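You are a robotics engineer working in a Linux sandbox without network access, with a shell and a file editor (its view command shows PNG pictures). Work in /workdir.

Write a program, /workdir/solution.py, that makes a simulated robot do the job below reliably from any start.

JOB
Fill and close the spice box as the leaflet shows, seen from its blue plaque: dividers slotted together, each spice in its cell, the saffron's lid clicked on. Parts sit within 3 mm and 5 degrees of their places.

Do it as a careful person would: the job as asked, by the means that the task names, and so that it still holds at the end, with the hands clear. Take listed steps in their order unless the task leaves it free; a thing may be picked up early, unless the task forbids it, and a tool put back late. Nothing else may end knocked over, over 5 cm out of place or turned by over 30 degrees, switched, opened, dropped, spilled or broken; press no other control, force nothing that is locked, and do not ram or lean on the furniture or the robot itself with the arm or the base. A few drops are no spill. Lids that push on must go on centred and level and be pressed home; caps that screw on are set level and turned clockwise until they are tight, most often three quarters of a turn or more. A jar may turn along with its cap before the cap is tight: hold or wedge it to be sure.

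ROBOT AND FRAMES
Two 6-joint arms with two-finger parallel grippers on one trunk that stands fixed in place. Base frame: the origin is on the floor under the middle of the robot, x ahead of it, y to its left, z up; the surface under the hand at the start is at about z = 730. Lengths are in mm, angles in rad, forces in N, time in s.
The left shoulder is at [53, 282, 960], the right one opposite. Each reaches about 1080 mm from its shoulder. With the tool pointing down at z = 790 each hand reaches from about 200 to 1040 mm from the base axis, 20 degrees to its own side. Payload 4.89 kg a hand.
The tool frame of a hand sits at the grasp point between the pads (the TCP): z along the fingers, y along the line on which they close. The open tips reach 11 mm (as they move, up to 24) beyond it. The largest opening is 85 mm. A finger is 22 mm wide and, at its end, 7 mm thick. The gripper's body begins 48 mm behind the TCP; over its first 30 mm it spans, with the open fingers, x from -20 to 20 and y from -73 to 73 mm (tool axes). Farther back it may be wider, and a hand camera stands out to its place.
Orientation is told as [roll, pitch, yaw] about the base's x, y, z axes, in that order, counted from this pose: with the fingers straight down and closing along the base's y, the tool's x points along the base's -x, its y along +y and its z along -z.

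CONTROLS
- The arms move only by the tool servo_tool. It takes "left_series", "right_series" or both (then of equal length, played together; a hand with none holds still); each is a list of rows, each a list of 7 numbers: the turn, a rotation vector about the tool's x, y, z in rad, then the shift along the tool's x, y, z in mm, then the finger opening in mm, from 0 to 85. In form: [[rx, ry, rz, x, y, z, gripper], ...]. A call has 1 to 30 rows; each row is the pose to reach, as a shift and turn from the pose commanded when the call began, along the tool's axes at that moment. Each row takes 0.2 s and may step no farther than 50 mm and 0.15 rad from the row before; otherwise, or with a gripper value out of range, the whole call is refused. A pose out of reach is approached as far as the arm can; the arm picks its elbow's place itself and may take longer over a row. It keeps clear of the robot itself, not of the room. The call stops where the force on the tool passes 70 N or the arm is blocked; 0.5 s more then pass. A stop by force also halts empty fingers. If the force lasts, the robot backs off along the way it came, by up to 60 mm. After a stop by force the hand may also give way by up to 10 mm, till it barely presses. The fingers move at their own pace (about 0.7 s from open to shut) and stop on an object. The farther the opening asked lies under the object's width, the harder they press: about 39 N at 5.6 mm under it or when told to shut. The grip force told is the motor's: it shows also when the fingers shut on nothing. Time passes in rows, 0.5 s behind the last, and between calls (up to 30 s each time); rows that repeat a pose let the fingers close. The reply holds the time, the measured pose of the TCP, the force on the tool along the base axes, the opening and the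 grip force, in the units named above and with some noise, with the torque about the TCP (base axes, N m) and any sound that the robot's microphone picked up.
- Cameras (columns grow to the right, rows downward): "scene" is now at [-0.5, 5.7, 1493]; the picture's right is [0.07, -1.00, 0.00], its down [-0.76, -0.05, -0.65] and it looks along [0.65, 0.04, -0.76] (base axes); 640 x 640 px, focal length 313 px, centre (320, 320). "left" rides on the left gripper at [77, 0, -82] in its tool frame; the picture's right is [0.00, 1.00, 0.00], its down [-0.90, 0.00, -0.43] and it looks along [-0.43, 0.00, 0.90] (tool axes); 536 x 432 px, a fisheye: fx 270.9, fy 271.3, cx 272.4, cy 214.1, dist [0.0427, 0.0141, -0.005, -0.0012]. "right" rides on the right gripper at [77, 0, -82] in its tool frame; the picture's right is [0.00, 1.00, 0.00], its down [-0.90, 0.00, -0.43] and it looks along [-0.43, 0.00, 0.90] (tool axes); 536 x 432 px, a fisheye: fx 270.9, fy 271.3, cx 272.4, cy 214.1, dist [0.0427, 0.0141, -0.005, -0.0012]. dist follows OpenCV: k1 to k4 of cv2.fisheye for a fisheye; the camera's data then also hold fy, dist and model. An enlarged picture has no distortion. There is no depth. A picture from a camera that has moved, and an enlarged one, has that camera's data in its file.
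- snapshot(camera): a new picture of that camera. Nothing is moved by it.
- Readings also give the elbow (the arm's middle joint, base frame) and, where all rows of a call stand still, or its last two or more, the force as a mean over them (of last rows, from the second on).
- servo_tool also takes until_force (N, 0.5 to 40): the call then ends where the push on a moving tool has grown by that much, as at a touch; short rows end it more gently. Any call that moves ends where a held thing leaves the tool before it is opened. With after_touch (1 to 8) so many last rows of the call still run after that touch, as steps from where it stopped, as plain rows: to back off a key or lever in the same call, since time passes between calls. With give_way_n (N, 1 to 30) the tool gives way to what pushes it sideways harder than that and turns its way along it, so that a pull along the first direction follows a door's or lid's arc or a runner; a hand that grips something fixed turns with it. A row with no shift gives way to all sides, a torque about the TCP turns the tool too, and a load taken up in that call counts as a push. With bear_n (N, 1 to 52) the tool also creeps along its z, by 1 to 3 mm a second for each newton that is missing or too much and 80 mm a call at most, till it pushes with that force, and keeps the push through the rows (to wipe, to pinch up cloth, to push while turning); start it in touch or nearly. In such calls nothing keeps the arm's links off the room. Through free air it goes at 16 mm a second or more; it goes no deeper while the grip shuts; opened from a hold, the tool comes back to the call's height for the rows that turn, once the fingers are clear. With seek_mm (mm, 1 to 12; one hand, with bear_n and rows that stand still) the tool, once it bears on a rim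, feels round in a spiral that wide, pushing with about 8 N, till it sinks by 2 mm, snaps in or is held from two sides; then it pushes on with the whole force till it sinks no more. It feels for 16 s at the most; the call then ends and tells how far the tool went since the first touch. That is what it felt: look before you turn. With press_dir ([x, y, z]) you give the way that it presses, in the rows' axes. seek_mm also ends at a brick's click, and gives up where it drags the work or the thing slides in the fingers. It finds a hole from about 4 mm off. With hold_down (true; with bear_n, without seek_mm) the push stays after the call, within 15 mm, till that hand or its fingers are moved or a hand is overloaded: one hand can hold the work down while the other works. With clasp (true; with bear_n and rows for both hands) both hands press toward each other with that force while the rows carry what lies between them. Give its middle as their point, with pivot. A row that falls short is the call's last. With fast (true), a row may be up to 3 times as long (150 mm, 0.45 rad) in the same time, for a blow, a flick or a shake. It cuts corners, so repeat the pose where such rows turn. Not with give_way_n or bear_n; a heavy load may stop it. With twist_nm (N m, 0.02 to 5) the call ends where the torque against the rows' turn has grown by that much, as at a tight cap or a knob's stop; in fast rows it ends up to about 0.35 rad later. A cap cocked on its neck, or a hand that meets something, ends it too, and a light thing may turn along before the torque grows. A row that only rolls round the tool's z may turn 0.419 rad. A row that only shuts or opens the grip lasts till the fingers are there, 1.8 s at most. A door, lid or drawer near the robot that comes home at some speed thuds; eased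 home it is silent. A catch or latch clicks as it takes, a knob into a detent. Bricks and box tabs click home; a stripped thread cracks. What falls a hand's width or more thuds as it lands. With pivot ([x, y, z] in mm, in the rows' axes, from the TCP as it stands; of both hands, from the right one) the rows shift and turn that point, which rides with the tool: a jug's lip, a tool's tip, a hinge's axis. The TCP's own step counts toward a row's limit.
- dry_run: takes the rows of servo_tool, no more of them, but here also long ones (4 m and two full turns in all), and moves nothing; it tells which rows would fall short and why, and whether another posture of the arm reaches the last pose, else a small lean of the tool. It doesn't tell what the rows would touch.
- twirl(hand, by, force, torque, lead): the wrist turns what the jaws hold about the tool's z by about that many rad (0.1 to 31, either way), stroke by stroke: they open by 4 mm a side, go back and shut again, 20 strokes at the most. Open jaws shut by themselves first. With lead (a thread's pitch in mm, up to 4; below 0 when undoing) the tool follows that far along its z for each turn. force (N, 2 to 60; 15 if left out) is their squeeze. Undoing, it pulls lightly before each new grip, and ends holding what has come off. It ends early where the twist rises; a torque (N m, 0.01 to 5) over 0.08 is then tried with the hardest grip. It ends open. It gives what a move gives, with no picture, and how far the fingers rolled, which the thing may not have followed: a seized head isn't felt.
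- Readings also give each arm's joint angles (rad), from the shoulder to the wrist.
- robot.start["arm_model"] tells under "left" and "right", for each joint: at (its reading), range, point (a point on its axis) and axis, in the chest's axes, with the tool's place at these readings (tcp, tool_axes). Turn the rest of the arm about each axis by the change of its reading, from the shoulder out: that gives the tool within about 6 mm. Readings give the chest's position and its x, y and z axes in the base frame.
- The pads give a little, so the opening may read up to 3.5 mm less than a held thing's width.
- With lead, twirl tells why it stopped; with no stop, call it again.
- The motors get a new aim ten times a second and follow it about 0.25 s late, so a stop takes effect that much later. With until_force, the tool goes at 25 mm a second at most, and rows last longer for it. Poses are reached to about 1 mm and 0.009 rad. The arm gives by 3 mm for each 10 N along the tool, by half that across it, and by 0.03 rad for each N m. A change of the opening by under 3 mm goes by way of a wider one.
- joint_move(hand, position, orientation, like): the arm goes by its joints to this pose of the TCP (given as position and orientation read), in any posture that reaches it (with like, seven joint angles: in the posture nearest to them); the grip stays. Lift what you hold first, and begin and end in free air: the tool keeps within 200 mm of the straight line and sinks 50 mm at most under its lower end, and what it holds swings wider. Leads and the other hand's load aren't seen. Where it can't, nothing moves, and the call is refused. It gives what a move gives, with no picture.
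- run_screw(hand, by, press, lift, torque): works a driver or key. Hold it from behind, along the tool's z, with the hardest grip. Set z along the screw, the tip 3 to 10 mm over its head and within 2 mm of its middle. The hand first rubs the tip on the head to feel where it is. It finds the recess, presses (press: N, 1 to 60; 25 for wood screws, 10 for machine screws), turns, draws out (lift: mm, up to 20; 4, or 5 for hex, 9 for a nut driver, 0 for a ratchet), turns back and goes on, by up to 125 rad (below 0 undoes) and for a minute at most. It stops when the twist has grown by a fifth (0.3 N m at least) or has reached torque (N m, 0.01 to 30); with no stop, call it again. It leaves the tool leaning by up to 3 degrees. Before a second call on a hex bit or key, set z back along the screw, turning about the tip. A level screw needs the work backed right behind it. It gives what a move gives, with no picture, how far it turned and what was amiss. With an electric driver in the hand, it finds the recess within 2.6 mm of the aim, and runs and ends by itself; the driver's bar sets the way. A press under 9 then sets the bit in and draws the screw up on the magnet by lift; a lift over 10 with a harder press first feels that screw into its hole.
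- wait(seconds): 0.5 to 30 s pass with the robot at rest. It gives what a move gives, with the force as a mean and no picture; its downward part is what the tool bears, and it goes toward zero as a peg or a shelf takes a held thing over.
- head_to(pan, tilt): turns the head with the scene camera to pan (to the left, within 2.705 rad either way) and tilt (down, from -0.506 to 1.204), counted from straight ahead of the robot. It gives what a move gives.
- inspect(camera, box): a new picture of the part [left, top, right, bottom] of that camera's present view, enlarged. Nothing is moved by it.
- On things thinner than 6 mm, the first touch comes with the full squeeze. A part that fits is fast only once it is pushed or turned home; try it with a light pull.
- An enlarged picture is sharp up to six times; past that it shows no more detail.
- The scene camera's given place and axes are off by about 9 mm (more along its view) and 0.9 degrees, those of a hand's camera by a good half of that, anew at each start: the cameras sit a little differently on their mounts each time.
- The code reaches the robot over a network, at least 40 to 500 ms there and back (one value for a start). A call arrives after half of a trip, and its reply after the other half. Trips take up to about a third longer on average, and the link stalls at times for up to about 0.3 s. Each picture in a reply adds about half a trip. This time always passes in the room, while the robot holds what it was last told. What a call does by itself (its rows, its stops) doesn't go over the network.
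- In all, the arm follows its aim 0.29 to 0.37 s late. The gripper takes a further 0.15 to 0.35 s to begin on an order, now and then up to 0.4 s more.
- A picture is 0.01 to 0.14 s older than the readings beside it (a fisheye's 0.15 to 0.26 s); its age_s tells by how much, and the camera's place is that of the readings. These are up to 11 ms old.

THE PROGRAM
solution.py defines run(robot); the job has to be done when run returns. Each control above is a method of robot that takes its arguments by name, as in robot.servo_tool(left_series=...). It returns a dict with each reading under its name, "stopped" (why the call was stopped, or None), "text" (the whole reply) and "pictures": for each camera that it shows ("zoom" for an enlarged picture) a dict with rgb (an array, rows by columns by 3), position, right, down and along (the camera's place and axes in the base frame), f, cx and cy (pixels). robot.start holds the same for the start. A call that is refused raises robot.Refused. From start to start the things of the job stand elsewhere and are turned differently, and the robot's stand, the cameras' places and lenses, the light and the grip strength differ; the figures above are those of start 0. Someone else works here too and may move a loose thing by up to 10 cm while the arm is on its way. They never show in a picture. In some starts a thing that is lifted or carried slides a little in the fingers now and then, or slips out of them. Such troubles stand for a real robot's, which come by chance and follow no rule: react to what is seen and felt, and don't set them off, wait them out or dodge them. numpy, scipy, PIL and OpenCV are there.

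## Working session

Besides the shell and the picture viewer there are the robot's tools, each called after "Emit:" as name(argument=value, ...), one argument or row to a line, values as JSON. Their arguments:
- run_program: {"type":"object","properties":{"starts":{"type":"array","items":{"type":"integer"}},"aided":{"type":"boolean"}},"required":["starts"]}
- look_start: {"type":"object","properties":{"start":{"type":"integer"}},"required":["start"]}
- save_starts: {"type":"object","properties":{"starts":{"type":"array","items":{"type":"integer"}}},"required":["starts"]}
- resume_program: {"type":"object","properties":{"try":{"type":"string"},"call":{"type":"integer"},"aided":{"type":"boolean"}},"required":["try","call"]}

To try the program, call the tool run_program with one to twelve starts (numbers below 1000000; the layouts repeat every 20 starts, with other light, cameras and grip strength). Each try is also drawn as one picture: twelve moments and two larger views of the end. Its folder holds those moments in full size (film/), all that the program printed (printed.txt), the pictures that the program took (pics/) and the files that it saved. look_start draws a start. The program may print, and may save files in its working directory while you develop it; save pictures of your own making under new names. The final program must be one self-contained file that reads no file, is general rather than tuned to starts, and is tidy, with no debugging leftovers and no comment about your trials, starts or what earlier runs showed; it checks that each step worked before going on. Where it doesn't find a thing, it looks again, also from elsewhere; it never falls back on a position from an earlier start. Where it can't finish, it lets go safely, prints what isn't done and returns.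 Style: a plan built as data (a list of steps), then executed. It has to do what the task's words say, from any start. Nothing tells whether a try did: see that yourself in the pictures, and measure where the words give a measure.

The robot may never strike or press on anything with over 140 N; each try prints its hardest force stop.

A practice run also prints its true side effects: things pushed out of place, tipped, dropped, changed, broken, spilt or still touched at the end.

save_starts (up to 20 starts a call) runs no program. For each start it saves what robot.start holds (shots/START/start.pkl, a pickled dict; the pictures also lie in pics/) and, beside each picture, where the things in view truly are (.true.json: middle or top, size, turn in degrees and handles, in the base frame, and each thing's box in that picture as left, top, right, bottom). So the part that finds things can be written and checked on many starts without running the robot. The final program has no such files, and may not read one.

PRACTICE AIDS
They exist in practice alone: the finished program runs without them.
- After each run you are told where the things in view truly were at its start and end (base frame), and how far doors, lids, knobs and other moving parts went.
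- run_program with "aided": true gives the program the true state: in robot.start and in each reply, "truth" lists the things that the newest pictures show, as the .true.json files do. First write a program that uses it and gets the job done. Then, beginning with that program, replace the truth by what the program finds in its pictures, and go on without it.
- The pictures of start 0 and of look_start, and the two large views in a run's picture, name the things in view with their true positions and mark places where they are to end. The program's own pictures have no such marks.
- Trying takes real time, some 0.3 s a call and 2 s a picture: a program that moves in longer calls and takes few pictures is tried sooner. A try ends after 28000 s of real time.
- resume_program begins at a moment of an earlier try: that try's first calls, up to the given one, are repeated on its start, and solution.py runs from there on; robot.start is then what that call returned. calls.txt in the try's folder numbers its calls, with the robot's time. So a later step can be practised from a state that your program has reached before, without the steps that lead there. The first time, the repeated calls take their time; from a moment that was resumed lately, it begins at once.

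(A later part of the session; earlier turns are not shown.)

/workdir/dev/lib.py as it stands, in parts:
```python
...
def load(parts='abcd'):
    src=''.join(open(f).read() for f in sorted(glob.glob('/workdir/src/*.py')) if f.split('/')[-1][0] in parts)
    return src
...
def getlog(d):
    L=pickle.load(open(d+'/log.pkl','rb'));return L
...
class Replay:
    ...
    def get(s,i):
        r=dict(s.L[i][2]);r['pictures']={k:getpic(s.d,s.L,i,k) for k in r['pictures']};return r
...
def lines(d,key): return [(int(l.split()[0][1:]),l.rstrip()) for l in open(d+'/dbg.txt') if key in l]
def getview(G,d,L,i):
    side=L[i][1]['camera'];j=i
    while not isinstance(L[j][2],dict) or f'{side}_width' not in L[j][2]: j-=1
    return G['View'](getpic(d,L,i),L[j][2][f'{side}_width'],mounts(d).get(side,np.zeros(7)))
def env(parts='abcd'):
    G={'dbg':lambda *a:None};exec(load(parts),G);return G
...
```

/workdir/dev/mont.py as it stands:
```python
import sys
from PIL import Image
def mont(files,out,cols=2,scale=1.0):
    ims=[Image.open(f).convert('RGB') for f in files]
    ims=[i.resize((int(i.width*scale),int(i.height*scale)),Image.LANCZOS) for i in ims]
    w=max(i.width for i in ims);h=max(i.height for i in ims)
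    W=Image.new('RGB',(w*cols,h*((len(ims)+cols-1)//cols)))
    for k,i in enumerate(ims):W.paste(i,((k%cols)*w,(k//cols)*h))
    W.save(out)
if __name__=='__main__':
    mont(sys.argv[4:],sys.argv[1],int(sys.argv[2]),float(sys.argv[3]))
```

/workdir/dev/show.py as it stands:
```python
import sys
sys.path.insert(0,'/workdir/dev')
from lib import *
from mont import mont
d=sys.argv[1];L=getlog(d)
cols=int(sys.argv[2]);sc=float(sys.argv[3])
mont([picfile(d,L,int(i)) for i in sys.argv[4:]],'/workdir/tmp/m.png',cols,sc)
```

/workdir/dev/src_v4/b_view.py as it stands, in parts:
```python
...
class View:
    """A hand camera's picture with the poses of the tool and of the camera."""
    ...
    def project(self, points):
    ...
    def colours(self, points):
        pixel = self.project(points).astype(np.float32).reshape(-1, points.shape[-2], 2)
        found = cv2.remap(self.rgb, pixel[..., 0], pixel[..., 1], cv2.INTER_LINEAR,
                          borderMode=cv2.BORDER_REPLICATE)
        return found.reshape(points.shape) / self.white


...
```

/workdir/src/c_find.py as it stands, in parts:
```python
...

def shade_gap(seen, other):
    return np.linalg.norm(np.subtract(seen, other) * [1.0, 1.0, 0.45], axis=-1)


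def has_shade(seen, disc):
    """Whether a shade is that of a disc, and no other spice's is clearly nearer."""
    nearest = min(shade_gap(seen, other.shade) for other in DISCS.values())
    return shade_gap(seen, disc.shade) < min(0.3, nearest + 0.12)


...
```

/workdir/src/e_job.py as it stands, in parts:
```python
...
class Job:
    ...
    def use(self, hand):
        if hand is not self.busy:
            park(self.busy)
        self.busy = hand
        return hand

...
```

Emit:
run_program(
  starts=[100,101,102,103,105,106],
  aided=true,
)

```text
start 100: the program ran to its end; ended at 2189 s after 1080 calls; force stops 0; side effects: none; picture: runs/031_start100/film.png
truly, at the start (base frame, mm): spice box middle [619.0, 70.0, 748.0], turned -90.0 degrees; dark divider middle [423.0, 343.0, 750.0], turned -129.0 degrees; dark divider middle [447.0, 324.0, 750.0], turned -129.0 degrees; pale divider middle [470.0, 305.0, 750.0], turned -129.0 degrees; pale divider middle [494.0, 287.0, 750.0], turned -129.0 degrees; turmeric cup middle [597.0, -240.0, 753.0], turned 123.0 degrees; chilli cup middle [593.0, -316.0, 753.0], turned 83.0 degrees; cumin cup middle [446.0, -164.0, 753.0], turned 38.0 degrees; cardamom cup middle [544.0, -104.0, 753.0], turned -25.0 degrees; saffron cup middle [498.0, -242.0, 753.0], turned -6.0 degrees; salt cup middle [725.0, -104.0, 753.0], turned 179.0 degrees; nigella cup middle [445.0, 116.0, 753.0], turned 5.0 degrees; rose petal cup middle [766.0, 175.0, 753.0], turned -20.0 degrees; sumac cup middle [672.0, -174.0, 753.0], turned -5.0 degrees; spice box lid middle [810.0, 358.0, 761.0], turned -87.0 degrees; saffron cup lid middle [718.0, -289.0, 736.0], turned 111.0 degrees
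truly, at the end (base frame, mm): spice box middle [618.0, 67.0, 748.0], turned -90.0 degrees; dark divider middle [649.0, 67.0, 752.0], turned -90.0 degrees; dark divider middle [589.0, 67.0, 752.0], turned 90.0 degrees; pale divider middle [619.0, 96.0, 752.0], turned 180.0 degrees; pale divider middle [619.0, 37.0, 752.0], turned 180.0 degrees; turmeric cup middle [560.0, 127.0, 760.0], turned 78.0 degrees; chilli cup middle [558.0, 66.0, 760.0], turned 94.0 degrees; cumin cup middle [559.0, 8.0, 760.0], turned 79.0 degrees; cardamom cup middle [618.0, 124.0, 760.0], turned 21.0 degrees; saffron cup middle [619.0, 68.0, 760.0], turned 37.0 degrees; salt cup middle [618.0, 8.0, 760.0], turned -137.0 degrees; nigella cup middle [678.0, 125.0, 760.0], turned 50.0 degrees; rose petal cup middle [678.0, 67.0, 760.0], turned -66.0 degrees; sumac cup middle [677.0, 8.0, 760.0], turned -52.0 degrees; spice box lid middle [618.0, 66.0, 791.0], turned -90.0 degrees; saffron cup lid middle [619.0, 68.0, 780.0], turned 155.0 degrees
lose: lost
lose: lost
lose: lost
lose: lost
lose: lost
lose: lost
The box is filled and closed.

start 101: the program ran to its end; ended at 1947 s after 992 calls; force stops 0; side effects: none; picture: runs/031_start101/film.png
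truly, at the start (base frame, mm): spice box middle [658.0, 77.0, 748.0], turned -86.0 degrees; dark divider middle [601.0, 347.0, 750.0], turned -110.0 degrees; dark divider middle [629.0, 337.0, 750.0], turned -110.0 degrees; pale divider middle [657.0, 327.0, 750.0], turned -110.0 degrees; pale divider middle [686.0, 316.0, 750.0], turned -110.0 degrees; turmeric cup middle [490.0, -159.0, 753.0], turned 152.0 degrees; chilli cup middle [813.0, -126.0, 753.0], turned 100.0 degrees; cumin cup middle [728.0, -263.0, 753.0], turned -58.0 degrees; cardamom cup middle [630.0, -217.0, 753.0], turned 111.0 degrees; saffron cup middle [626.0, -93.0, 753.0], turned 96.0 degrees; salt cup middle [478.0, -68.0, 753.0], turned 153.0 degrees; nigella cup middle [497.0, 122.0, 753.0], turned -89.0 degrees; rose petal cup middle [421.0, -246.0, 753.0], turned -179.0 degrees; sumac cup middle [716.0, -134.0, 753.0], turned -180.0 degrees; spice box lid middle [864.0, 354.0, 761.0], turned -10.0 degrees; saffron cup lid middle [825.0, 69.0, 736.0], turned -67.0 degrees
truly, at the end (base frame, mm): spice box middle [658.0, 77.0, 748.0], turned -86.0 degrees; dark divider middle [688.0, 79.0, 752.0], turned 94.0 degrees; dark divider middle [630.0, 75.0, 752.0], turned 94.0 degrees; pale divider middle [657.0, 106.0, 752.0], turned -176.0 degrees; pale divider middle [661.0, 48.0, 752.0], turned -176.0 degrees; turmeric cup middle [596.0, 132.0, 760.0], turned 111.0 degrees; chilli cup middle [600.0, 72.0, 760.0], turned 60.0 degrees; cumin cup middle [604.0, 14.0, 760.0], turned -99.0 degrees; cardamom cup middle [654.0, 135.0, 760.0], turned 70.0 degrees; saffron cup middle [659.0, 77.0, 760.0], turned 61.0 degrees; salt cup middle [663.0, 17.0, 760.0], turned 118.0 degrees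; nigella cup middle [713.0, 141.0, 760.0], turned -122.0 degrees; rose petal cup middle [718.0, 82.0, 760.0], turned 145.0 degrees; sumac cup middle [722.0, 23.0, 760.0], turned 140.0 degrees; spice box lid middle [659.0, 77.0, 791.0], turned 4.0 degrees; saffron cup lid middle [659.0, 77.0, 780.0], turned -109.0 degrees
lose: lost
lose: lost
lose: lost
lose: lost
lose: lost
lose: lost
The box is filled and closed.

start 102: the program ran to its end; ended at 1938 s after 1045 calls; force stops 0; side effects: none; picture: runs/031_start102/film.png
truly, at the start (base frame, mm): spice box middle [509.0, 26.0, 748.0], turned -119.0 degrees; dark divider middle [571.0, 335.0, 750.0], turned -106.0 degrees; dark divider middle [600.0, 327.0, 750.0], turned -106.0 degrees; pale divider middle [629.0, 318.0, 750.0], turned -106.0 degrees; pale divider middle [658.0, 310.0, 750.0], turned -106.0 degrees; turmeric cup middle [817.0, -175.0, 753.0], turned 34.0 degrees; chilli cup middle [777.0, -44.0, 753.0], turned 138.0 degrees; cumin cup middle [706.0, 68.0, 753.0], turned -34.0 degrees; cardamom cup middle [726.0, -129.0, 753.0], turned -1.0 degrees; saffron cup middle [786.0, 42.0, 753.0], turned 78.0 degrees; salt cup middle [629.0, -226.0, 753.0], turned -24.0 degrees; nigella cup middle [728.0, -199.0, 753.0], turned -13.0 degrees; rose petal cup middle [713.0, 169.0, 753.0], turned -144.0 degrees; sumac cup middle [441.0, -300.0, 753.0], turned -105.0 degrees; spice box lid middle [887.0, 358.0, 761.0], turned -81.0 degrees; saffron cup lid middle [835.0, 132.0, 736.0], turned -89.0 degrees
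truly, at the end (base frame, mm): spice box middle [507.0, 24.0, 748.0], turned -119.0 degrees; dark divider middle [534.0, 9.0, 752.0], turned -119.0 degrees; dark divider middle [481.0, 37.0, 752.0], turned -118.0 degrees; pale divider middle [521.0, 49.0, 752.0], turned 151.0 degrees; pale divider middle [494.0, -3.0, 752.0], turned 151.0 degrees; turmeric cup middle [483.0, 104.0, 760.0], turned 51.0 degrees; chilli cup middle [456.0, 51.0, 760.0], turned 155.0 degrees; cumin cup middle [428.0, -1.0, 760.0], turned -15.0 degrees; cardamom cup middle [535.0, 73.0, 760.0], turned 14.0 degrees; saffron cup middle [508.0, 23.0, 760.0], turned 76.0 degrees; salt cup middle [479.0, -28.0, 760.0], turned -7.0 degrees; nigella cup middle [586.0, 46.0, 760.0], turned 50.0 degrees; rose petal cup middle [559.0, -5.0, 760.0], turned -128.0 degrees; sumac cup middle [531.0, -57.0, 760.0], turned -88.0 degrees; spice box lid middle [507.0, 24.0, 791.0], turned -119.0 degrees; saffron cup lid middle [508.0, 23.0, 780.0], turned -72.0 degrees
lose: lost
lose: lost
lose: lost
lose: lost
lose: lost
lose: lost
The box is filled and closed.

start 103: the program ran to its end; ended at 1031 s after 526 calls; force stops 0; side effects: none; picture: runs/031_start103/film.png
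truly, at the start (base frame, mm): spice box middle [574.0, -26.0, 748.0], turned -92.0 degrees; dark divider middle [442.0, 245.0, 750.0], turned -111.0 degrees; dark divider middle [470.0, 234.0, 750.0], turned -111.0 degrees; pale divider middle [498.0, 223.0, 750.0], turned -111.0 degrees; pale divider middle [526.0, 212.0, 750.0], turned -111.0 degrees; turmeric cup middle [407.0, -352.0, 753.0], turned 80.0 degrees; chilli cup middle [409.0, -140.0, 753.0], turned -13.0 degrees; cumin cup middle [689.0, -278.0, 753.0], turned 0.0 degrees; cardamom cup middle [405.0, -43.0, 753.0], turned 132.0 degrees; saffron cup middle [507.0, -397.0, 753.0], turned -72.0 degrees; salt cup middle [590.0, -216.0, 753.0], turned 71.0 degrees; nigella cup middle [511.0, -309.0, 753.0], turned -97.0 degrees; rose petal cup middle [706.0, -170.0, 753.0], turned -177.0 degrees; sumac cup middle [322.0, -149.0, 753.0], turned 160.0 degrees; spice box lid middle [728.0, 217.0, 761.0], turned -169.0 degrees; saffron cup lid middle [725.0, 30.0, 736.0], turned 80.0 degrees
truly, at the end (base frame, mm): spice box middle [573.0, -26.0, 748.0], turned -92.0 degrees; dark divider middle [603.0, -27.0, 752.0], turned -92.0 degrees; dark divider middle [545.0, -25.0, 752.0], turned -92.0 degrees; pale divider middle [575.0, 3.0, 752.0], turned 178.0 degrees; pale divider middle [573.0, -56.0, 752.0], turned 178.0 degrees; turmeric cup middle [407.0, -352.0, 753.0], turned 80.0 degrees; chilli cup middle [513.0, -25.0, 760.0], turned 30.0 degrees; cumin cup middle [511.0, -83.0, 760.0], turned 43.0 degrees; cardamom cup middle [576.0, 33.0, 760.0], turned 175.0 degrees; saffron cup middle [572.0, -28.0, 760.0], turned -30.0 degrees; salt cup middle [571.0, -85.0, 760.0], turned 114.0 degrees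; nigella cup middle [636.0, 32.0, 760.0], turned -121.0 degrees; rose petal cup middle [632.0, -30.0, 760.0], turned -134.0 degrees; sumac cup middle [630.0, -89.0, 760.0], turned -156.0 degrees; spice box lid middle [728.0, 217.0, 761.0], turned -169.0 degrees; saffron cup lid middle [725.0, 30.0, 736.0], turned 80.0 degrees
put the saffron in its cell: the saffron is not where it should be
put the turmeric in its cell: the turmeric is not to be seen
put the turmeric in its cell: the turmeric is not to be seen
put the turmeric in its cell: the turmeric is not to be seen
Not done: put the turmeric in its cell; click the saffron's lid on; centre the cups; lose; study; home; centre; lose; study; home; centre; lose; study; home; centre; lose; study; home; centre; lose; study; home; centre; lose; study; home; centre; close the box

start 105: the program ran to its end; ended at 2133 s after 1175 calls; force stops 0; side effects: none; picture: runs/031_start105/film.png
truly, at the start (base frame, mm): spice box middle [590.0, 115.0, 748.0], turned -94.0 degrees; dark divider middle [591.0, 365.0, 750.0], turned -75.0 degrees; dark divider middle [620.0, 373.0, 750.0], turned -75.0 degrees; pale divider middle [649.0, 380.0, 750.0], turned -75.0 degrees; pale divider middle [678.0, 388.0, 750.0], turned -75.0 degrees; turmeric cup middle [495.0, -160.0, 753.0], turned 11.0 degrees; chilli cup middle [764.0, -149.0, 753.0], turned -95.0 degrees; cumin cup middle [780.0, 54.0, 753.0], turned 134.0 degrees; cardamom cup middle [571.0, -146.0, 753.0], turned -180.0 degrees; saffron cup middle [974.0, -238.0, 753.0], turned 82.0 degrees; salt cup middle [516.0, -70.0, 753.0], turned 88.0 degrees; nigella cup middle [659.0, -251.0, 753.0], turned -129.0 degrees; rose petal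 cup middle [760.0, -60.0, 753.0], turned -82.0 degrees; sumac cup middle [836.0, -211.0, 753.0], turned 169.0 degrees; spice box lid middle [946.0, 397.0, 761.0], turned 160.0 degrees; saffron cup lid middle [754.0, 145.0, 736.0], turned -87.0 degrees
truly, at the end (base frame, mm): spice box middle [587.0, 114.0, 748.0], turned -94.0 degrees; dark divider middle [617.0, 112.0, 752.0], turned 86.0 degrees; dark divider middle [558.0, 115.0, 752.0], turned 86.0 degrees; pale divider middle [590.0, 142.0, 752.0], turned -4.0 degrees; pale divider middle [585.0, 84.0, 752.0], turned -4.0 degrees; turmeric cup middle [532.0, 176.0, 760.0], turned 53.0 degrees; chilli cup middle [527.0, 116.0, 760.0], turned -54.0 degrees; cumin cup middle [524.0, 59.0, 760.0], turned 97.0 degrees; cardamom cup middle [591.0, 172.0, 760.0], turned -154.0 degrees; saffron cup middle [586.0, 112.0, 760.0], turned 122.0 degrees; salt cup middle [583.0, 54.0, 760.0], turned 129.0 degrees; nigella cup middle [650.0, 168.0, 760.0], turned -88.0 degrees; rose petal cup middle [647.0, 110.0, 760.0], turned -113.0 degrees; sumac cup middle [643.0, 51.0, 760.0], turned -150.0 degrees; spice box lid middle [589.0, 113.0, 791.0], turned 176.0 degrees; saffron cup lid middle [586.0, 112.0, 780.0], turned -80.0 degrees
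fit the far dark divider: the part slipped out of the fingers
put the cardamom in its cell: the part slipped out of the fingers
click the saffron's lid on: the hand met something on its way down
lose: lost
lose: lost
lose: lost
lose: lost
lose: lost
lose: lost
The box is filled and closed.

start 106: the program ran to its end; ended at 1689 s after 1017 calls; force stops 0; side effects: none; picture: runs/031_start106/film.png
truly, at the start (base frame, mm): spice box middle [431.0, 189.0, 748.0], turned 3.0 degrees; dark divider middle [457.0, 423.0, 750.0], turned -73.0 degrees; dark divider middle [485.0, 432.0, 750.0], turned -73.0 degrees; pale divider middle [514.0, 441.0, 750.0], turned -73.0 degrees; pale divider middle [543.0, 449.0, 750.0], turned -73.0 degrees; turmeric cup middle [545.0, 15.0, 753.0], turned 145.0 degrees; chilli cup middle [446.0, 13.0, 753.0], turned 93.0 degrees; cumin cup middle [735.0, -137.0, 753.0], turned 9.0 degrees; cardamom cup middle [711.0, 250.0, 753.0], turned -5.0 degrees; saffron cup middle [784.0, -227.0, 753.0], turned 41.0 degrees; salt cup middle [635.0, 47.0, 753.0], turned 55.0 degrees; nigella cup middle [637.0, 154.0, 753.0], turned -71.0 degrees; rose petal cup middle [724.0, 124.0, 753.0], turned -9.0 degrees; sumac cup middle [491.0, -172.0, 753.0], turned -42.0 degrees; spice box lid middle [822.0, 437.0, 761.0], turned -130.0 degrees; saffron cup lid middle [740.0, 35.0, 736.0], turned 149.0 degrees
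truly, at the end (base frame, mm): spice box middle [430.0, 190.0, 748.0], turned 3.0 degrees; dark divider middle [429.0, 220.0, 752.0], turned 3.0 degrees; dark divider middle [432.0, 162.0, 752.0], turned 3.0 degrees; pale divider middle [401.0, 190.0, 752.0], turned -87.0 degrees; pale divider middle [460.0, 193.0, 752.0], turned -87.0 degrees; turmeric cup middle [375.0, 128.0, 760.0], turned 103.0 degrees; chilli cup middle [433.0, 132.0, 760.0], turned 51.0 degrees; cumin cup middle [492.0, 136.0, 760.0], turned -33.0 degrees; cardamom cup middle [372.0, 188.0, 760.0], turned -46.0 degrees; saffron cup middle [430.0, 191.0, 760.0], turned 88.0 degrees; salt cup middle [489.0, 193.0, 760.0], turned 103.0 degrees; nigella cup middle [367.0, 247.0, 760.0], turned -23.0 degrees; rose petal cup middle [428.0, 249.0, 760.0], turned 74.0 degrees; sumac cup middle [484.0, 252.0, 760.0], turned 6.0 degrees; spice box lid middle [430.0, 191.0, 791.0], turned -87.0 degrees; saffron cup lid middle [430.0, 191.0, 780.0], turned 106.0 degrees
lose: lost
lose: lost
lose: lost
lose: lost
lose: lost
lose: lost
The box is filled and closed.
```

```bash
cd /workdir && grep -n "" runs/031_start103/dbg.txt | grep -v " play " | sed -n '/find the spices/,$p' | grep -v "centre \|depth\|   square" | cut -c1-220 | awk 'NR<60 || /turmeric/ || f {print} /STEP put the turmeric/ {f=1}' | head -150
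```

```text
167:#150 STEP find the spices 0
181:#174    disc [407.93 -352.68 775.66 23.94] (0.76, 1.00, 1.00)
182:#174 noted turmeric [407.93 -352.68 776.00]
183:#174    disc [409.60 -139.07 777.19 23.69] (0.65, 0.92, 0.99)
184:#174 noted chilli [409.60 -139.07 776.00]
185:#174    disc [689.91 -277.93 777.07 23.51] (0.91, 0.97, 1.00)
186:#174 noted cumin [689.91 -277.93 776.00]
187:#174    disc [405.56 -43.04 775.83 24.14] (0.79, 0.90, 0.94)
188:#174 noted cardamom [405.56 -43.04 776.00]
189:#174    disc [508.41 -396.64 776.64 24.01] (0.78, 0.94, 0.97)
190:#174 noted saffron [508.41 -396.64 776.00]
191:#174    disc [591.56 -216.44 778.58 23.16] (0.62, 0.68, 0.83)
192:#174 noted salt [591.56 -216.44 776.00]
193:#174    disc [511.95 -308.76 776.79 23.32] (0.92, 1.00, 1.00)
194:#174 noted nigella [511.95 -308.76 776.00]
195:#174    disc [705.96 -171.36 775.39 23.50] (0.62, 0.69, 0.92)
196:#174 noted rose [705.96 -171.36 776.00]
197:#174    disc [322.67 -148.26 776.29 23.50] (0.89, 0.94, 0.96)
198:#174 noted sumac [322.67 -148.26 776.00]
199:#174    disc [726.04 30.63 740.72 26.59] (0.85, 0.86, 0.89)
200:#174 noted cap [726.04 30.63 742.00]
201:#174 STEP put the sumac in its cell 0
205:#178    disc [323.68 -149.20 776.00 23.83] (0.94)
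206:#178 pick sumac [323.68 -149.20 776.00] right 0.00 0.74 0.00
217:#189 held sumac [-1.611 0.311 2.944]
234:#205 CHECK cup [-0.200 -1.400 0.0000]
235:#205 STEP put the rose in its cell 0
239:#209    disc [707.74 -171.03 776.00 24.00] (0.62)
240:#209 pick rose [707.74 -171.03 776.00] right 0.00 0.75 0.00
250:#219 held rose [1.666 -1.076 9.30]
270:#238 CHECK cup [-0.200 -0.500 0.0000]
271:#238 STEP put the nigella in its cell 0
275:#242    disc [512.38 -309.70 776.00 23.82] (0.97)
276:#242 pick nigella [512.38 -309.70 776.00] right -0.40 -0.82 0.00
286:#252 held nigella [1.263 0.154 8.58]
305:#270 CHECK cup [1.000 1.000 0.0000]
306:#270 STEP put the salt in its cell 0
310:#274    disc [591.27 -216.22 776.00 22.54] (0.99)
311:#274 pick salt [591.27 -216.22 776.00] right 0.00 0.75 0.00
320:#283 held salt [0.739 0.720 8.78]
337:#299 CHECK cup [-0.200 0.1000 0.0000]
338:#299 STEP put the saffron in its cell 0
342:#303    disc [508.89 -397.04 776.00 24.29] (0.88)
343:#303 pick saffron [508.89 -397.04 776.00] right 0.00 0.75 0.00
347:#306 TROUBLE the saffron is not where it should be 
351:#309 STEP put the saffron in its cell 1
358:#320    disc [603.12 -367.08 776.33 24.00] (1.00, 1.00, 1.00)
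359:#320 noted saffron [603.12 -367.08 776.00]
363:#324    disc [603.52 -367.31 776.00 24.20] (0.94)
364:#324 pick saffron [603.52 -367.31 776.00] right 0.00 0.75 0.00
374:#334 held saffron [-0.200 0.739 9.83]
390:#349 CHECK cup [-0.800 -1.400 0.0000]
391:#349 STEP put the cardamom in its cell 0
395:#353    disc [406.79 -43.61 776.00 24.19] (0.81)
396:#353 pick cardamom [406.79 -43.61 776.00] right 0.00 0.75 0.00
406:#363 held cardamom [0.776 -0.827 7.61]
423:#379 CHECK cup [-0.500 0.400 0.0000]
424:#379 STEP put the cumin in its cell 0
428:#383    disc [690.53 -278.54 776.00 23.83] (0.96)
491:#440 STEP put the turmeric in its cell 0
499:#452    disc [407.71 -351.89 779.17 23.83] (0.65, 0.75, 0.88)
500:#452 noted turmeric [407.71 -351.89 776.00]
507:#463    disc [407.58 -351.99 779.39 23.76] (0.74, 0.76, 0.79)
508:#463 noted turmeric [407.58 -351.99 776.00]
511:#466 TROUBLE the turmeric is not to be seen 
514:#468 STEP put the turmeric in its cell 1
521:#479    disc [407.83 -351.89 777.67 24.22] (0.69, 0.81, 1.00)
522:#479 noted turmeric [407.83 -351.89 776.00]
529:#490    disc [408.12 -352.33 776.38 24.38] (0.75, 0.85, 1.00)
530:#490 noted turmeric [408.12 -352.33 776.00]
533:#493 TROUBLE the turmeric is not to be seen 
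536:#495 STEP put the turmeric in its cell 2
543:#506    disc [407.37 -351.16 778.51 23.65] (0.75, 0.86, 0.92)
544:#506 noted turmeric [407.37 -351.16 776.00]
552:#518    disc [407.37 -351.74 778.72 23.67] (0.81, 0.82, 0.93)
553:#518 noted turmeric [407.37 -351.74 776.00]
557:#522 TROUBLE the turmeric is not to be seen 
562:CPU 26
```

```bash
cd /workdir && sed -n '489,562p' runs/031_start103/dbg.txt | cut -c1-200; ls runs/031_start103/pics | grep png | tail -40 | tr '\n' ' '
```

```text
#439    centre [516.52 -23.67 783.00] [-1.100 0.1000 0.0000] 0.97
#440 CHECK cup [-1.100 0.1000 0.0000]
#440 STEP put the turmeric in its cell 0
#441    play right 8 {} None [458.26 -232.15 908.84 -0.0020 -0.0070 -0.0060] 0.00 -0.00 85.20 
#442    play right 27 {'until_force': 4} None [425.06 -352.95 938.14 -0.0020 -0.0070 -0.0060] -0.70 -0.02 85.20 
#443    play right 2 {} None [425.16 -352.85 938.04 -0.0020 -0.0050 -0.0050] -1.10 0.01 85.20 
#445    play right 8 {} None [376.56 -353.73 1033.65 0.0000 0.195 0.0000] -0.50 0.01 85.20 
#447    play right 8 {} None [447.72 -262.85 1033.41 -0.0020 0.195 -0.0020] -0.20 0.02 85.20 
#449    play right 8 {} None [520.02 -354.05 1038.29 -0.0020 0.173 -0.0020] -0.20 -0.02 85.20 
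#451    play right 8 {} None [447.20 -441.08 1034.16 -0.0020 0.197 -0.0050] 0.30 0.01 85.20 
#452    disc [407.71 -351.89 779.17 23.83] (0.65, 0.75, 0.88)
#452 noted turmeric [407.71 -351.89 776.00]
#453    play right 27 {'until_force': 4} None [424.40 -351.93 937.78 -0.0030 -0.0020 -0.0050] 0.10 -0.00 85.20 
#454    play right 2 {} None [424.50 -352.03 937.78 -0.0030 -0.0020 -0.0050] 0.70 -0.01 85.20 
#456    play right 8 {} None [375.04 -350.23 1032.76 -0.0020 0.199 -0.0040] 0.60 0.01 85.20 
#458    play right 8 {} None [446.76 -261.13 1034.19 -0.0020 0.199 -0.0040] 0.20 0.02 85.20 
#460    play right 8 {} None [520.52 -351.55 1037.81 -0.0020 0.164 -0.0020] 0.20 0.01 85.20 
#462    play right 8 {} None [447.02 -442.76 1034.63 -0.0020 0.199 0.0000] 0.30 0.01 85.20 
#463    disc [407.58 -351.99 779.39 23.76] (0.74, 0.76, 0.79)
#463 noted turmeric [407.58 -351.99 776.00]
#464    play right 27 {'until_force': 4} None [424.68 -352.30 937.69 -0.0030 0.0000 -0.0070] -0.20 0.05 85.20 
#465    play right 2 {} None [424.68 -352.40 937.79 -0.0040 0.0000 -0.0050] -1.90 -0.01 85.20 
#466 TROUBLE the turmeric is not to be seen 
#467    play right 5 {} None [424.73 -352.40 937.78 -0.0040 0.0000 -0.0050] -0.30 -0.02 85.20 
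#468    play right 4 {} None [425.83 -352.30 967.98 -0.0040 0.0000 -0.0050] -0.10 0.00 85.20 
#468 STEP put the turmeric in its cell 1
#469    play right 6 {'until_force': 4} None [425.73 -352.20 938.38 -0.0040 0.0000 -0.0050] 0.10 0.00 85.20 
#470    play right 2 {} None [425.83 -352.20 938.28 -0.0040 0.0000 -0.0050] 0.00 -0.02 85.20 
#472    play right 9 {} None [324.89 -282.29 1035.79 -0.0040 0.201 -0.0050] 0.80 0.02 85.20 
#474    play right 8 {} None [395.86 -189.66 1033.19 -0.0040 0.201 -0.0050] -0.20 0.02 85.20 
#476    play right 8 {} None [466.40 -280.03 1036.72 -0.0030 0.192 -0.0050] 0.30 0.02 85.20 
#478    play right 8 {} None [398.08 -371.87 1035.37 -0.0040 0.199 -0.0050] -0.20 0.02 85.20 
#479    disc [407.83 -351.89 777.67 24.22] (0.69, 0.81, 1.00)
#479 noted turmeric [407.83 -351.89 776.00]
#480    play right 21 {'until_force': 4} None [425.11 -352.29 937.59 -0.0040 -0.0020 -0.0070] 0.10 -0.01 85.20 
#481    play right 2 {} None [425.11 -352.39 937.69 -0.0040 -0.0030 -0.0070] 0.60 -0.02 85.20 
#483    play right 9 {} None [327.04 -284.09 1035.28 -0.0050 0.197 -0.0070] 0.10 0.02 85.20 
#485    play right 8 {} None [394.28 -192.59 1033.93 -0.0050 0.197 -0.0070] -0.30 -0.04 85.20 
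#487    play right 8 {} None [466.97 -280.28 1035.69 -0.0050 0.197 -0.0070] 0.20 -0.01 85.20 
#489    play right 8 {} None [398.28 -371.23 1035.49 -0.0050 0.197 -0.0070] 0.20 -0.02 85.20 
#490    disc [408.12 -352.33 776.38 24.38] (0.75, 0.85, 1.00)
#490 noted turmeric [408.12 -352.33 776.00]
#491    play right 21 {'until_force': 4} None [424.64 -352.75 938.81 -0.0050 -0.0040 -0.0070] -0.20 0.01 85.20 
#492    play right 2 {} None [424.54 -352.75 938.91 -0.0050 -0.0040 -0.0070] -0.20 -0.00 85.20 
#493 TROUBLE the turmeric is not to be seen 
#494    play right 5 {} None [424.53 -352.75 938.94 -0.0050 -0.0040 -0.0070] -0.20 0.04 85.20 
#495    play right 4 {} None [424.83 -352.65 967.84 -0.0050 -0.0050 -0.0070] 0.90 -0.02 85.20 
#495 STEP put the turmeric in its cell 2
#496    play right 7 {'until_force': 4} None [425.73 -352.95 937.84 -0.0050 -0.0040 -0.0070] 0.40 -0.03 85.20 
#497    play right 2 {} None [425.83 -352.95 938.04 -0.0050 -0.0040 -0.0070] -0.30 -0.02 85.20 
#499    play right 9 {} None [352.55 -423.38 1033.64 -0.0040 0.195 -0.0050] -1.10 -0.03 85.20 
#501    play right 8 {} None [422.41 -332.54 1034.30 -0.0040 0.197 -0.0040] -0.50 0.01 85.20 
#503    play right 8 {} None [493.40 -423.13 1036.24 -0.0030 0.181 -0.0040] -0.60 -0.02 85.20 
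#505    play right 8 {} None [421.77 -512.16 1035.93 -0.0040 0.195 -0.0070] -0.80 -0.01 85.20 
#506    disc [407.37 -351.16 778.51 23.65] (0.75, 0.86, 0.92)
#506 noted turmeric [407.37 -351.16 776.00]
#507    play right 4 {} None [423.31 -463.21 1005.58 -0.0030 -0.0030 -0.0070] 0.00 0.02 85.20 
#508    play right 26 {'until_force': 4} None [423.81 -351.01 938.68 -0.0030 -0.0040 -0.0050] 0.70 -0.02 85.20 
#509    play right 2 {} None [423.91 -350.71 938.78 -0.0030 -0.0040 -0.0050] -0.30 -0.01 85.20 
#511    play right 9 {} None [350.92 -421.22 1035.89 -0.0030 0.199 -0.0050] 0.40 -0.01 85.20 
#513    play right 8 {} None [420.44 -331.98 1034.76 -0.0030 0.199 -0.0050] -0.10 -0.01 85.20 
#515    play right 8 {} None [493.23 -420.60 1034.80 -0.0030 0.182 -0.0050] -0.60 -0.06 85.20 
#517    play right 8 {} None [419.87 -509.18 1034.88 -0.0030 0.195 -0.0050] 0.50 -0.03 85.20 
#518    disc [407.37 -351.74 778.72 23.67] (0.81, 0.82, 0.93)
#518 noted turmeric [407.37 -351.74 776.00]
#519    play right 4 {} None [422.58 -463.65 1004.99 -0.0040 -0.0050 -0.0090] 1.00 0.01 85.20 
#520    play right 27 {'until_force': 4} None [425.18 -352.25 938.39 -0.0040 -0.0030 -0.0090] -0.20 0.02 85.20 
#521    play right 2 {} None [425.18 -352.35 938.49 -0.0040 -0.0050 -0.0070] 1.00 -0.05 85.20 
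#522 TROUBLE the turmeric is not to be seen 
#523    play right 5 {} None [425.24 -352.39 938.53 -0.0040 -0.0050 -0.0070] 0.30 -0.02 85.20 
#524    play right 4 {} None [424.34 -352.39 968.13 -0.0040 -0.0050 -0.0070] 0.30 0.02 85.20 
#525    play right 1 {} None [424.54 -353.39 979.83 -0.0040 -0.0050 -0.0070] -0.20 -0.02 85.20 
#526    play right 9 {} None [469.14 -451.69 1060.03 -0.0040 -0.0030 -0.0070] 0.00 -0.01 85.20 
CPU 26
462_right.png 466_right.png 469_zoom.png 470_right.png 479_right.png 492_zoom.png 493_right.png 497_right.png 499_right.png 501_right.png 503_right.png 505_right.png 509_right.png 511_right.png 513_right.png 515_right.png 517_right.png 520_right.png 525_right.png 527_right.png 529_right.png 531_right.png 533_right.png 536_right.png 538_right.png 541_right.png 543_right.png 545_right.png 548_right.png 553_right.png 555_right.png 557_right.png 559_right.png 561_right.png 565_right.png 567_right.png 569_right.png 571_right.png 574_right.png 578_right.png 
```

```bash
cd /workdir && cat > tmp/t1.py <<'EOF'
import sys; sys.path.insert(0,'dev')
from lib import *
G=env('abc');d='runs/031_start103';L=getlog(d)
for i in (444,455,466,471):
    if L[i][0]!='snapshot': print(i,L[i][0]); continue
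    v=getview(G,d,L,i);g=np.array([407.9,-352.5,776.])
    print(i,v.white,v.project(g),G['disc_shade']([v],g),G['round_places']([v],g,9,776,23.7))
for i in (448,450,452,446):
    v=getview(G,d,L,i);g=np.array([407.9,-352.5,776.])
    print(i,v.white,v.project(g),G['disc_shade']([v],g))
EOF
python3 tmp/t1.py; python3 dev/show.py runs/031_start103 2 1.3 444 446 448 450
```

```text
444 [256. 250. 232.] [265.28 148.5 ] [ 0.1   0.84 -0.22] [(np.float64(0.8979693204462014), array([ 407.95, -352.45,  776.  ]), array([ 0.1 ,  0.84, -0.22], dtype=float32))]
455 [256. 256. 251.] [263.89 149.7 ] [ 0.05  0.89 -0.2 ] [(np.float64(0.9014750767015467), array([ 407.95, -352.45,  776.  ]), array([ 0.05,  0.89, -0.2 ], dtype=float32))]
466 [256. 255. 239.] [264.36 149.84] [ 0.1   0.87 -0.23] [(np.float64(0.9096184069333406), array([ 407.95, -352.45,  776.  ]), array([ 0.1 ,  0.87, -0.23], dtype=float32))]
471 [249. 239. 222.] [264.07 148.45] [ 0.13  0.86 -0.22] [(np.float64(0.9021034820678197), array([ 407.95, -352.45,  776.  ]), array([ 0.13,  0.86, -0.22], dtype=float32))]
448 [256. 256. 241.] [196.53 156.18] [ 0.1   0.88 -0.23]
450 [256. 255. 237.] [267.62  93.53] [ 0.18  1.09 -0.31]
452 [255. 245. 226.] [335.64 156.77] [ 0.19  1.1  -0.31]
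446 [255. 248. 230.] [266.75 209.66] [ 0.13  0.94 -0.25]
```

View /workdir/tmp/m.png

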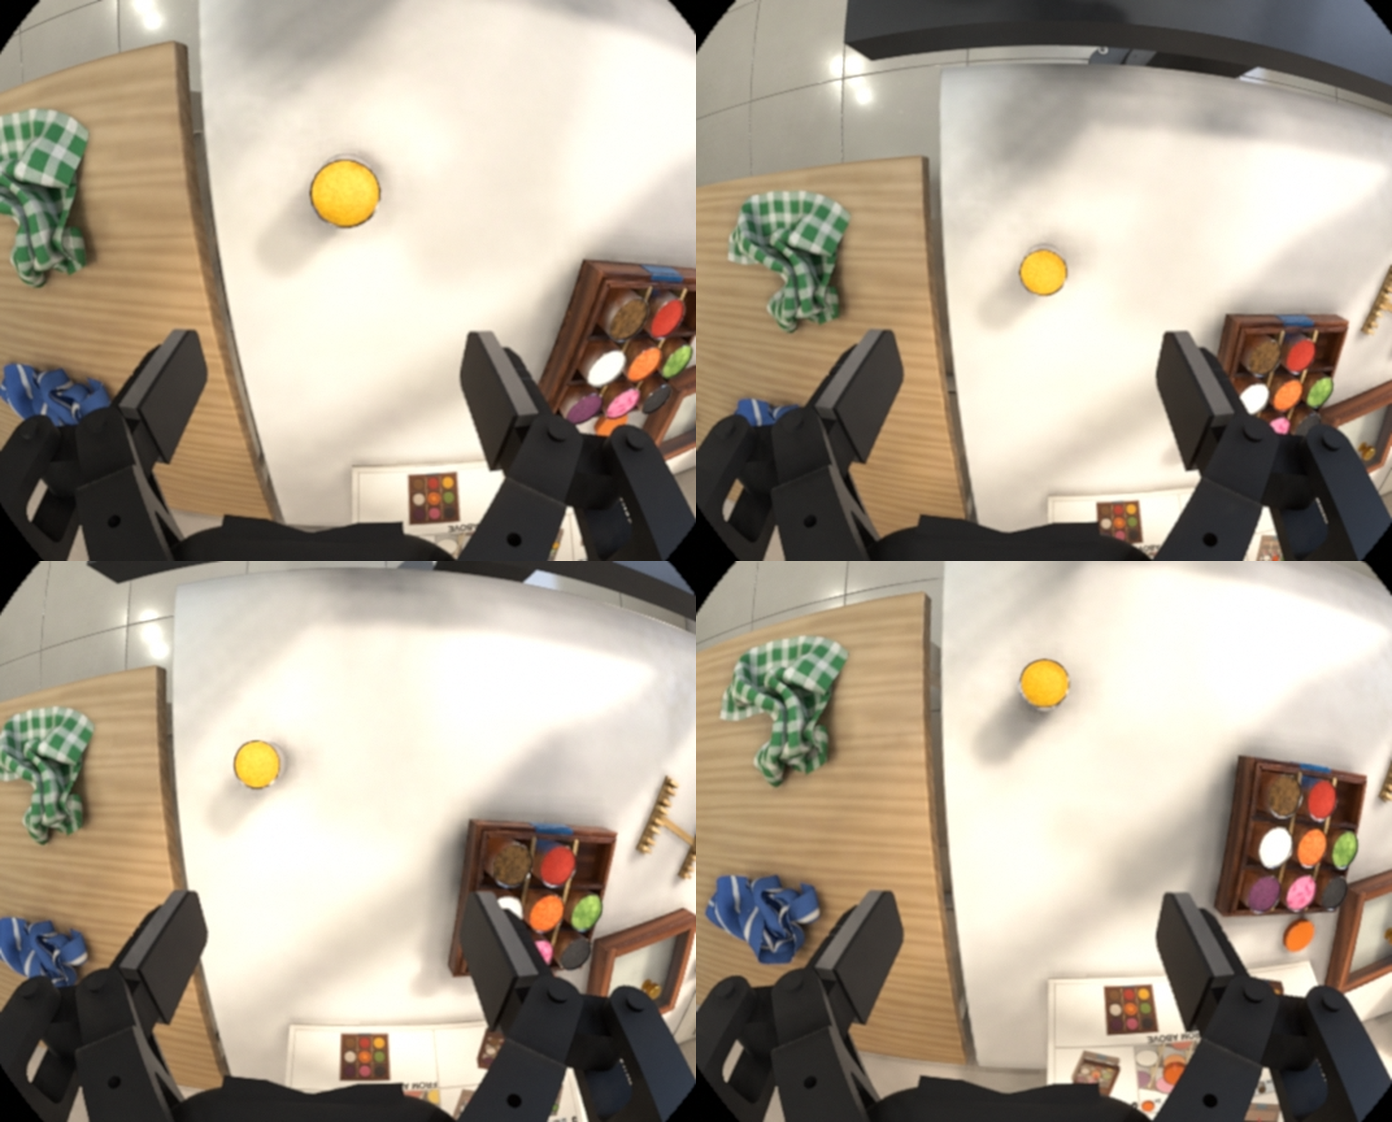

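Emit:
save_starts(
  starts=[1000,1001,1002,1003,1004,1005,1006,1007,1008,1009,1010,1011,1012,1013,1014,1015,1016,1017,1018,1019],
)

```text
shots/1000: start.pkl, pics/000_scene.true.json, pics/000_right.true.json, pics/000_left.true.json
shots/1001: start.pkl, pics/000_scene.true.json, pics/000_right.true.json, pics/000_left.true.json
shots/1002: start.pkl, pics/000_scene.true.json, pics/000_right.true.json, pics/000_left.true.json
shots/1003: start.pkl, pics/000_scene.true.json, pics/000_right.true.json, pics/000_left.true.json
shots/1004: start.pkl, pics/000_scene.true.json, pics/000_right.true.json, pics/000_left.true.json
shots/1005: start.pkl, pics/000_scene.true.json, pics/000_right.true.json, pics/000_left.true.json
shots/1006: start.pkl, pics/000_scene.true.json, pics/000_right.true.json, pics/000_left.true.json
shots/1007: start.pkl, pics/000_scene.true.json, pics/000_right.true.json, pics/000_left.true.json
shots/1008: start.pkl, pics/000_scene.true.json, pics/000_right.true.json, pics/000_left.true.json
shots/1009: start.pkl, pics/000_scene.true.json, pics/000_right.true.json, pics/000_left.true.json
shots/1010: start.pkl, pics/000_scene.true.json, pics/000_right.true.json, pics/000_left.true.json
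shots/1011: start.pkl, pics/000_scene.true.json, pics/000_right.true.json, pics/000_left.true.json
shots/1012: start.pkl, pics/000_scene.true.json, pics/000_right.true.json, pics/000_left.true.json
shots/1013: start.pkl, pics/000_scene.true.json, pics/000_right.true.json, pics/000_left.true.json
shots/1014: start.pkl, pics/000_scene.true.json, pics/000_right.true.json, pics/000_left.true.json
shots/1015: start.pkl, pics/000_scene.true.json, pics/000_right.true.json, pics/000_left.true.json
shots/1016: start.pkl, pics/000_scene.true.json, pics/000_right.true.json, pics/000_left.true.json
shots/1017: start.pkl, pics/000_scene.true.json, pics/000_right.true.json, pics/000_left.true.json
shots/1018: start.pkl, pics/000_scene.true.json, pics/000_right.true.json, pics/000_left.true.json
shots/1019: start.pkl, pics/000_scene.true.json, pics/000_right.true.json, pics/000_left.true.json
```

Emit:
save_starts(
  starts=[1020,1021,1022,1023,1024,1025,1026,1027,1028,1029,1030,1031,1032,1033,1034,1035,1036,1037,1038,1039],
)

```text
shots/1020: start.pkl, pics/000_scene.true.json, pics/000_right.true.json, pics/000_left.true.json
shots/1021: start.pkl, pics/000_scene.true.json, pics/000_right.true.json, pics/000_left.true.json
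shots/1022: start.pkl, pics/000_scene.true.json, pics/000_right.true.json, pics/000_left.true.json
shots/1023: start.pkl, pics/000_scene.true.json, pics/000_right.true.json, pics/000_left.true.json
shots/1024: start.pkl, pics/000_scene.true.json, pics/000_right.true.json, pics/000_left.true.json
shots/1025: start.pkl, pics/000_scene.true.json, pics/000_right.true.json, pics/000_left.true.json
shots/1026: start.pkl, pics/000_scene.true.json, pics/000_right.true.json, pics/000_left.true.json
shots/1027: start.pkl, pics/000_scene.true.json, pics/000_right.true.json, pics/000_left.true.json
shots/1028: start.pkl, pics/000_scene.true.json, pics/000_right.true.json, pics/000_left.true.json
shots/1029: start.pkl, pics/000_scene.true.json, pics/000_right.true.json, pics/000_left.true.json
shots/1030: start.pkl, pics/000_scene.true.json, pics/000_right.true.json, pics/000_left.true.json
shots/1031: start.pkl, pics/000_scene.true.json, pics/000_right.true.json, pics/000_left.true.json
shots/1032: start.pkl, pics/000_scene.true.json, pics/000_right.true.json, pics/000_left.true.json
shots/1033: start.pkl, pics/000_scene.true.json, pics/000_right.true.json, pics/000_left.true.json
shots/1034: start.pkl, pics/000_scene.true.json, pics/000_right.true.json, pics/000_left.true.json
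shots/1035: start.pkl, pics/000_scene.true.json, pics/000_right.true.json, pics/000_left.true.json
shots/1036: start.pkl, pics/000_scene.true.json, pics/000_right.true.json, pics/000_left.true.json
shots/1037: start.pkl, pics/000_scene.true.json, pics/000_right.true.json, pics/000_left.true.json
shots/1038: start.pkl, pics/000_scene.true.json, pics/000_right.true.json, pics/000_left.true.json
shots/1039: start.pkl, pics/000_scene.true.json, pics/000_right.true.json, pics/000_left.true.json
```

```bash
cd /workdir; cat dev/t_col.py; ls shots | wc -l
```

```text
import sys;sys.path.insert(0,'dev')
from lib import *
exec(load('ab'))
np.set_printoptions(suppress=True,linewidth=200,precision=2)
S={}
for f in sorted(glob.glob('runs/*/survey.pkl')):
    t,p=pickle.load(open(f,'rb'))
    V=[View(q,85,np.zeros(7)) for q in p]
    for x in t:
        n=x['name'];c=np.array(x['centre']);c[2]=x['foot_top_z'][1]
        a=np.linspace(0,6.28,40)
        if 'cup' in n: P=c+np.concatenate([r*np.stack([np.cos(a),np.sin(a),0*a],1) for r in(4,8,12)])
        elif n=='spice box':P=c+np.concatenate([r*np.stack([np.cos(a),np.sin(a),0*a],1) for r in(30,50,70)])
        elif n=='spice box lid':
            e=heading(np.radians(x['yaw']));m=np.cross(UP,e);c[2]=764;P=c+np.concatenate([92*u+np.linspace(-80,80,20)[:,None]*np.cross(UP,u) for u in(e,-e,m,-m)])
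        else: continue
        for v in V:
            if v.sees(P,6).all() and -unit(c-v.at)[2]>0.75:
                col=v.colours(P);m=np.median(col,0);S.setdefault(n,[]).append([*m,np.log((m[0]+.05)/(m[1]+.05)),np.log((m[1]+.05)/(m[2]+.05)),np.log(m.mean()+.05),warmth(m),np.log(col.mean(1)).std()])
for n,a in S.items():
    a=np.array(a);print(f'{n:16}',len(a),'med',np.median(a,0),'\n      min',a.min(0)[3:],'max',a.max(0)[3:])
60
```

```bash
cd /workdir && cat > dev/t_shades.py <<'EOF'
import sys,json,os; sys.path.insert(0,'dev')
from lib import *
G=env('abc');View=G['View']
def key(n): return {'saffron cup lid':'cap','rose petal cup':'rose'}.get(n,n.replace(' cup',''))
rows=[]
for d in sorted(glob.glob('shots/*'))+sorted(glob.glob('runs/031*')):
    for f in sorted(glob.glob(d+'/pics/*t.true.json')):
        base=f[:-10]
        p=json.load(open(base+'.json'));p['rgb']=cv2.imread(base+'.png')[...,::-1].copy()
        t=json.load(open(f));t=t if isinstance(t,list) else t['things']
        v=View(p,85,np.zeros(7))
        for x in t:
            k=key(x['name'])
            if k not in G['DISCS'] or x['tilt']>5: continue
            c=np.array([*x['centre'][:2],x['foot_top_z'][1]])
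            if -G['unit'](c-v.at)[2]<0.7: continue
            disc=G['DISCS'][k]
            r=G['round_places']([v],c,12,c[2],disc.radius)
            r=[q for q in r if G['apart'](q[1],c)<12 and q[0]>0.5 and q[2][0]<5]
            if not r: continue
            pts=G['Grid'](r[0][1],11,c[2],2.0).points
            raw=np.median(v.colours(pts).reshape(-1,3),0)*v.white
            rows.append((d,os.path.basename(base),k,r[0][2],raw,v.white,-G['unit'](c-v.at)[2]))
pickle.dump(rows,open('tmp/shades.pkl','wb'));print(len(rows))
EOF
ls runs/031_start103/pics | head -8; cat shots/0/pics/000_left.json; time python3 dev/t_shades.py
```

```text
000_left.json
000_left.png
000_right.json
000_right.png
000_scene.json
000_scene.png
004_left.json
004_left.png
{"position": [560.1, 256.0, 1065.4], "right": [0.0, 1.0, -0.0002], "down": [0.9022, 0.0, 0.4314], "along": [0.4314, -0.0002, -0.9022], "f": 270.9, "cx": 272.4, "cy": 214.1, "fy": 271.3, "dist": [0.0427, 0.0141, -0.005, -0.0012], "model": "fisheye", "age_s": 0.181}456
real	0m5.808s
user	0m5.322s
sys	0m0.199s
```

```bash
cd /workdir && cat > dev/t_shades.py <<'EOF'
import sys,json,os; sys.path.insert(0,'dev')
from lib import *
G=env('abc');View=G['View']
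def key(n): return {'saffron cup lid':'cap','rose petal cup':'rose'}.get(n,n.replace(' cup',''))
def cases():
    for d in sorted(glob.glob('shots/*')):
        for f in sorted(glob.glob(d+'/pics/*t.true.json')):
            base=f[:-10]
            p=json.load(open(base+'.json'));p['rgb']=cv2.imread(base+'.png')[...,::-1].copy()
            t=json.load(open(f));t=t if isinstance(t,list) else t['things']
            yield d,os.path.basename(base),View(p,85,np.zeros(7)),t
    for d in sorted(glob.glob('runs/031*')):
        L=getlog(d);end=(lines(d,'STEP lose')+[(10**6,0)])[0][0]
        for i,e in enumerate(L[:end]):
            if e[0]=='snapshot': yield d,i,getview(G,d,L,i),e[2]['truth']
rows=[]
for d,tag,v,t in cases():
    covered=[x for x in t if x['name']=='saffron cup lid' and x['centre'][2]>770]
    for x in t:
        k=key(x['name'])
        if k not in G['DISCS'] or x['tilt']>5 or (k=='saffron' and covered): continue
        c=np.array([*x['centre'][:2],x['foot_top_z'][1]])
        if -G['unit'](c-v.at)[2]<0.7 or c[2]>790: continue
        disc=G['DISCS'][k]
        r=G['round_places']([v],c,12,c[2],disc.radius)
        r=[q for q in r if G['apart'](q[1],c)<12 and q[0]>0.5 and q[2][0]<5]
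        if not r: continue
        pts=G['Grid'](r[0][1],11,c[2],2.0).points
        raw=np.median(v.colours(pts).reshape(-1,3),0)*v.white
        rows.append((d,tag,k,r[0][2],raw,v.white,-G['unit'](c-v.at)[2]))
pickle.dump(rows,open('tmp/shades.pkl','wb'));print(len(rows))
EOF
time python3 dev/t_shades.py
cat > tmp/t2.py <<'EOF'
import sys; sys.path.insert(0,'dev')
from lib import *
G=env('abc');R=pickle.load(open('tmp/shades.pkl','rb'))
import matplotlib; matplotlib.use('Agg')
import matplotlib.pyplot as plt
fig,ax=plt.subplots(1,2,figsize=(18,10))
for k,disc in G['DISCS'].items():
    S=np.array([r[3] for r in R if r[2]==k]);gap=G['shade_gap'](S,disc.shade)
    ok=np.array([G['has_shade'](s,disc) for s in S])
    print(k,len(S),'ref',disc.shade,'med',np.median(S,0),'min',S.min(0),'max',S.max(0),'gap99',np.percentile(gap,[90,99,100]),'rej',(~ok).sum())
    ax[0].plot(S[:,0],S[:,1],'.',ms=4,label=k);ax[1].plot(S[:,0],S[:,2],'.',ms=4)
ax[0].legend();ax[0].set_aspect(1);fig.tight_layout();fig.savefig('tmp/m.png',dpi=80)
EOF
python3 tmp/t2.py
```

```text
1908
real	0m25.036s
user	0m23.556s
sys	0m0.739s
Traceback (most recent call last):
  File "/workdir/tmp/t2.py", line 4, in <module>
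    import matplotlib; matplotlib.use('Agg')
    ^^^^^^^^^^^^^^^^^
ModuleNotFoundError: No module named 'matplotlib'
```

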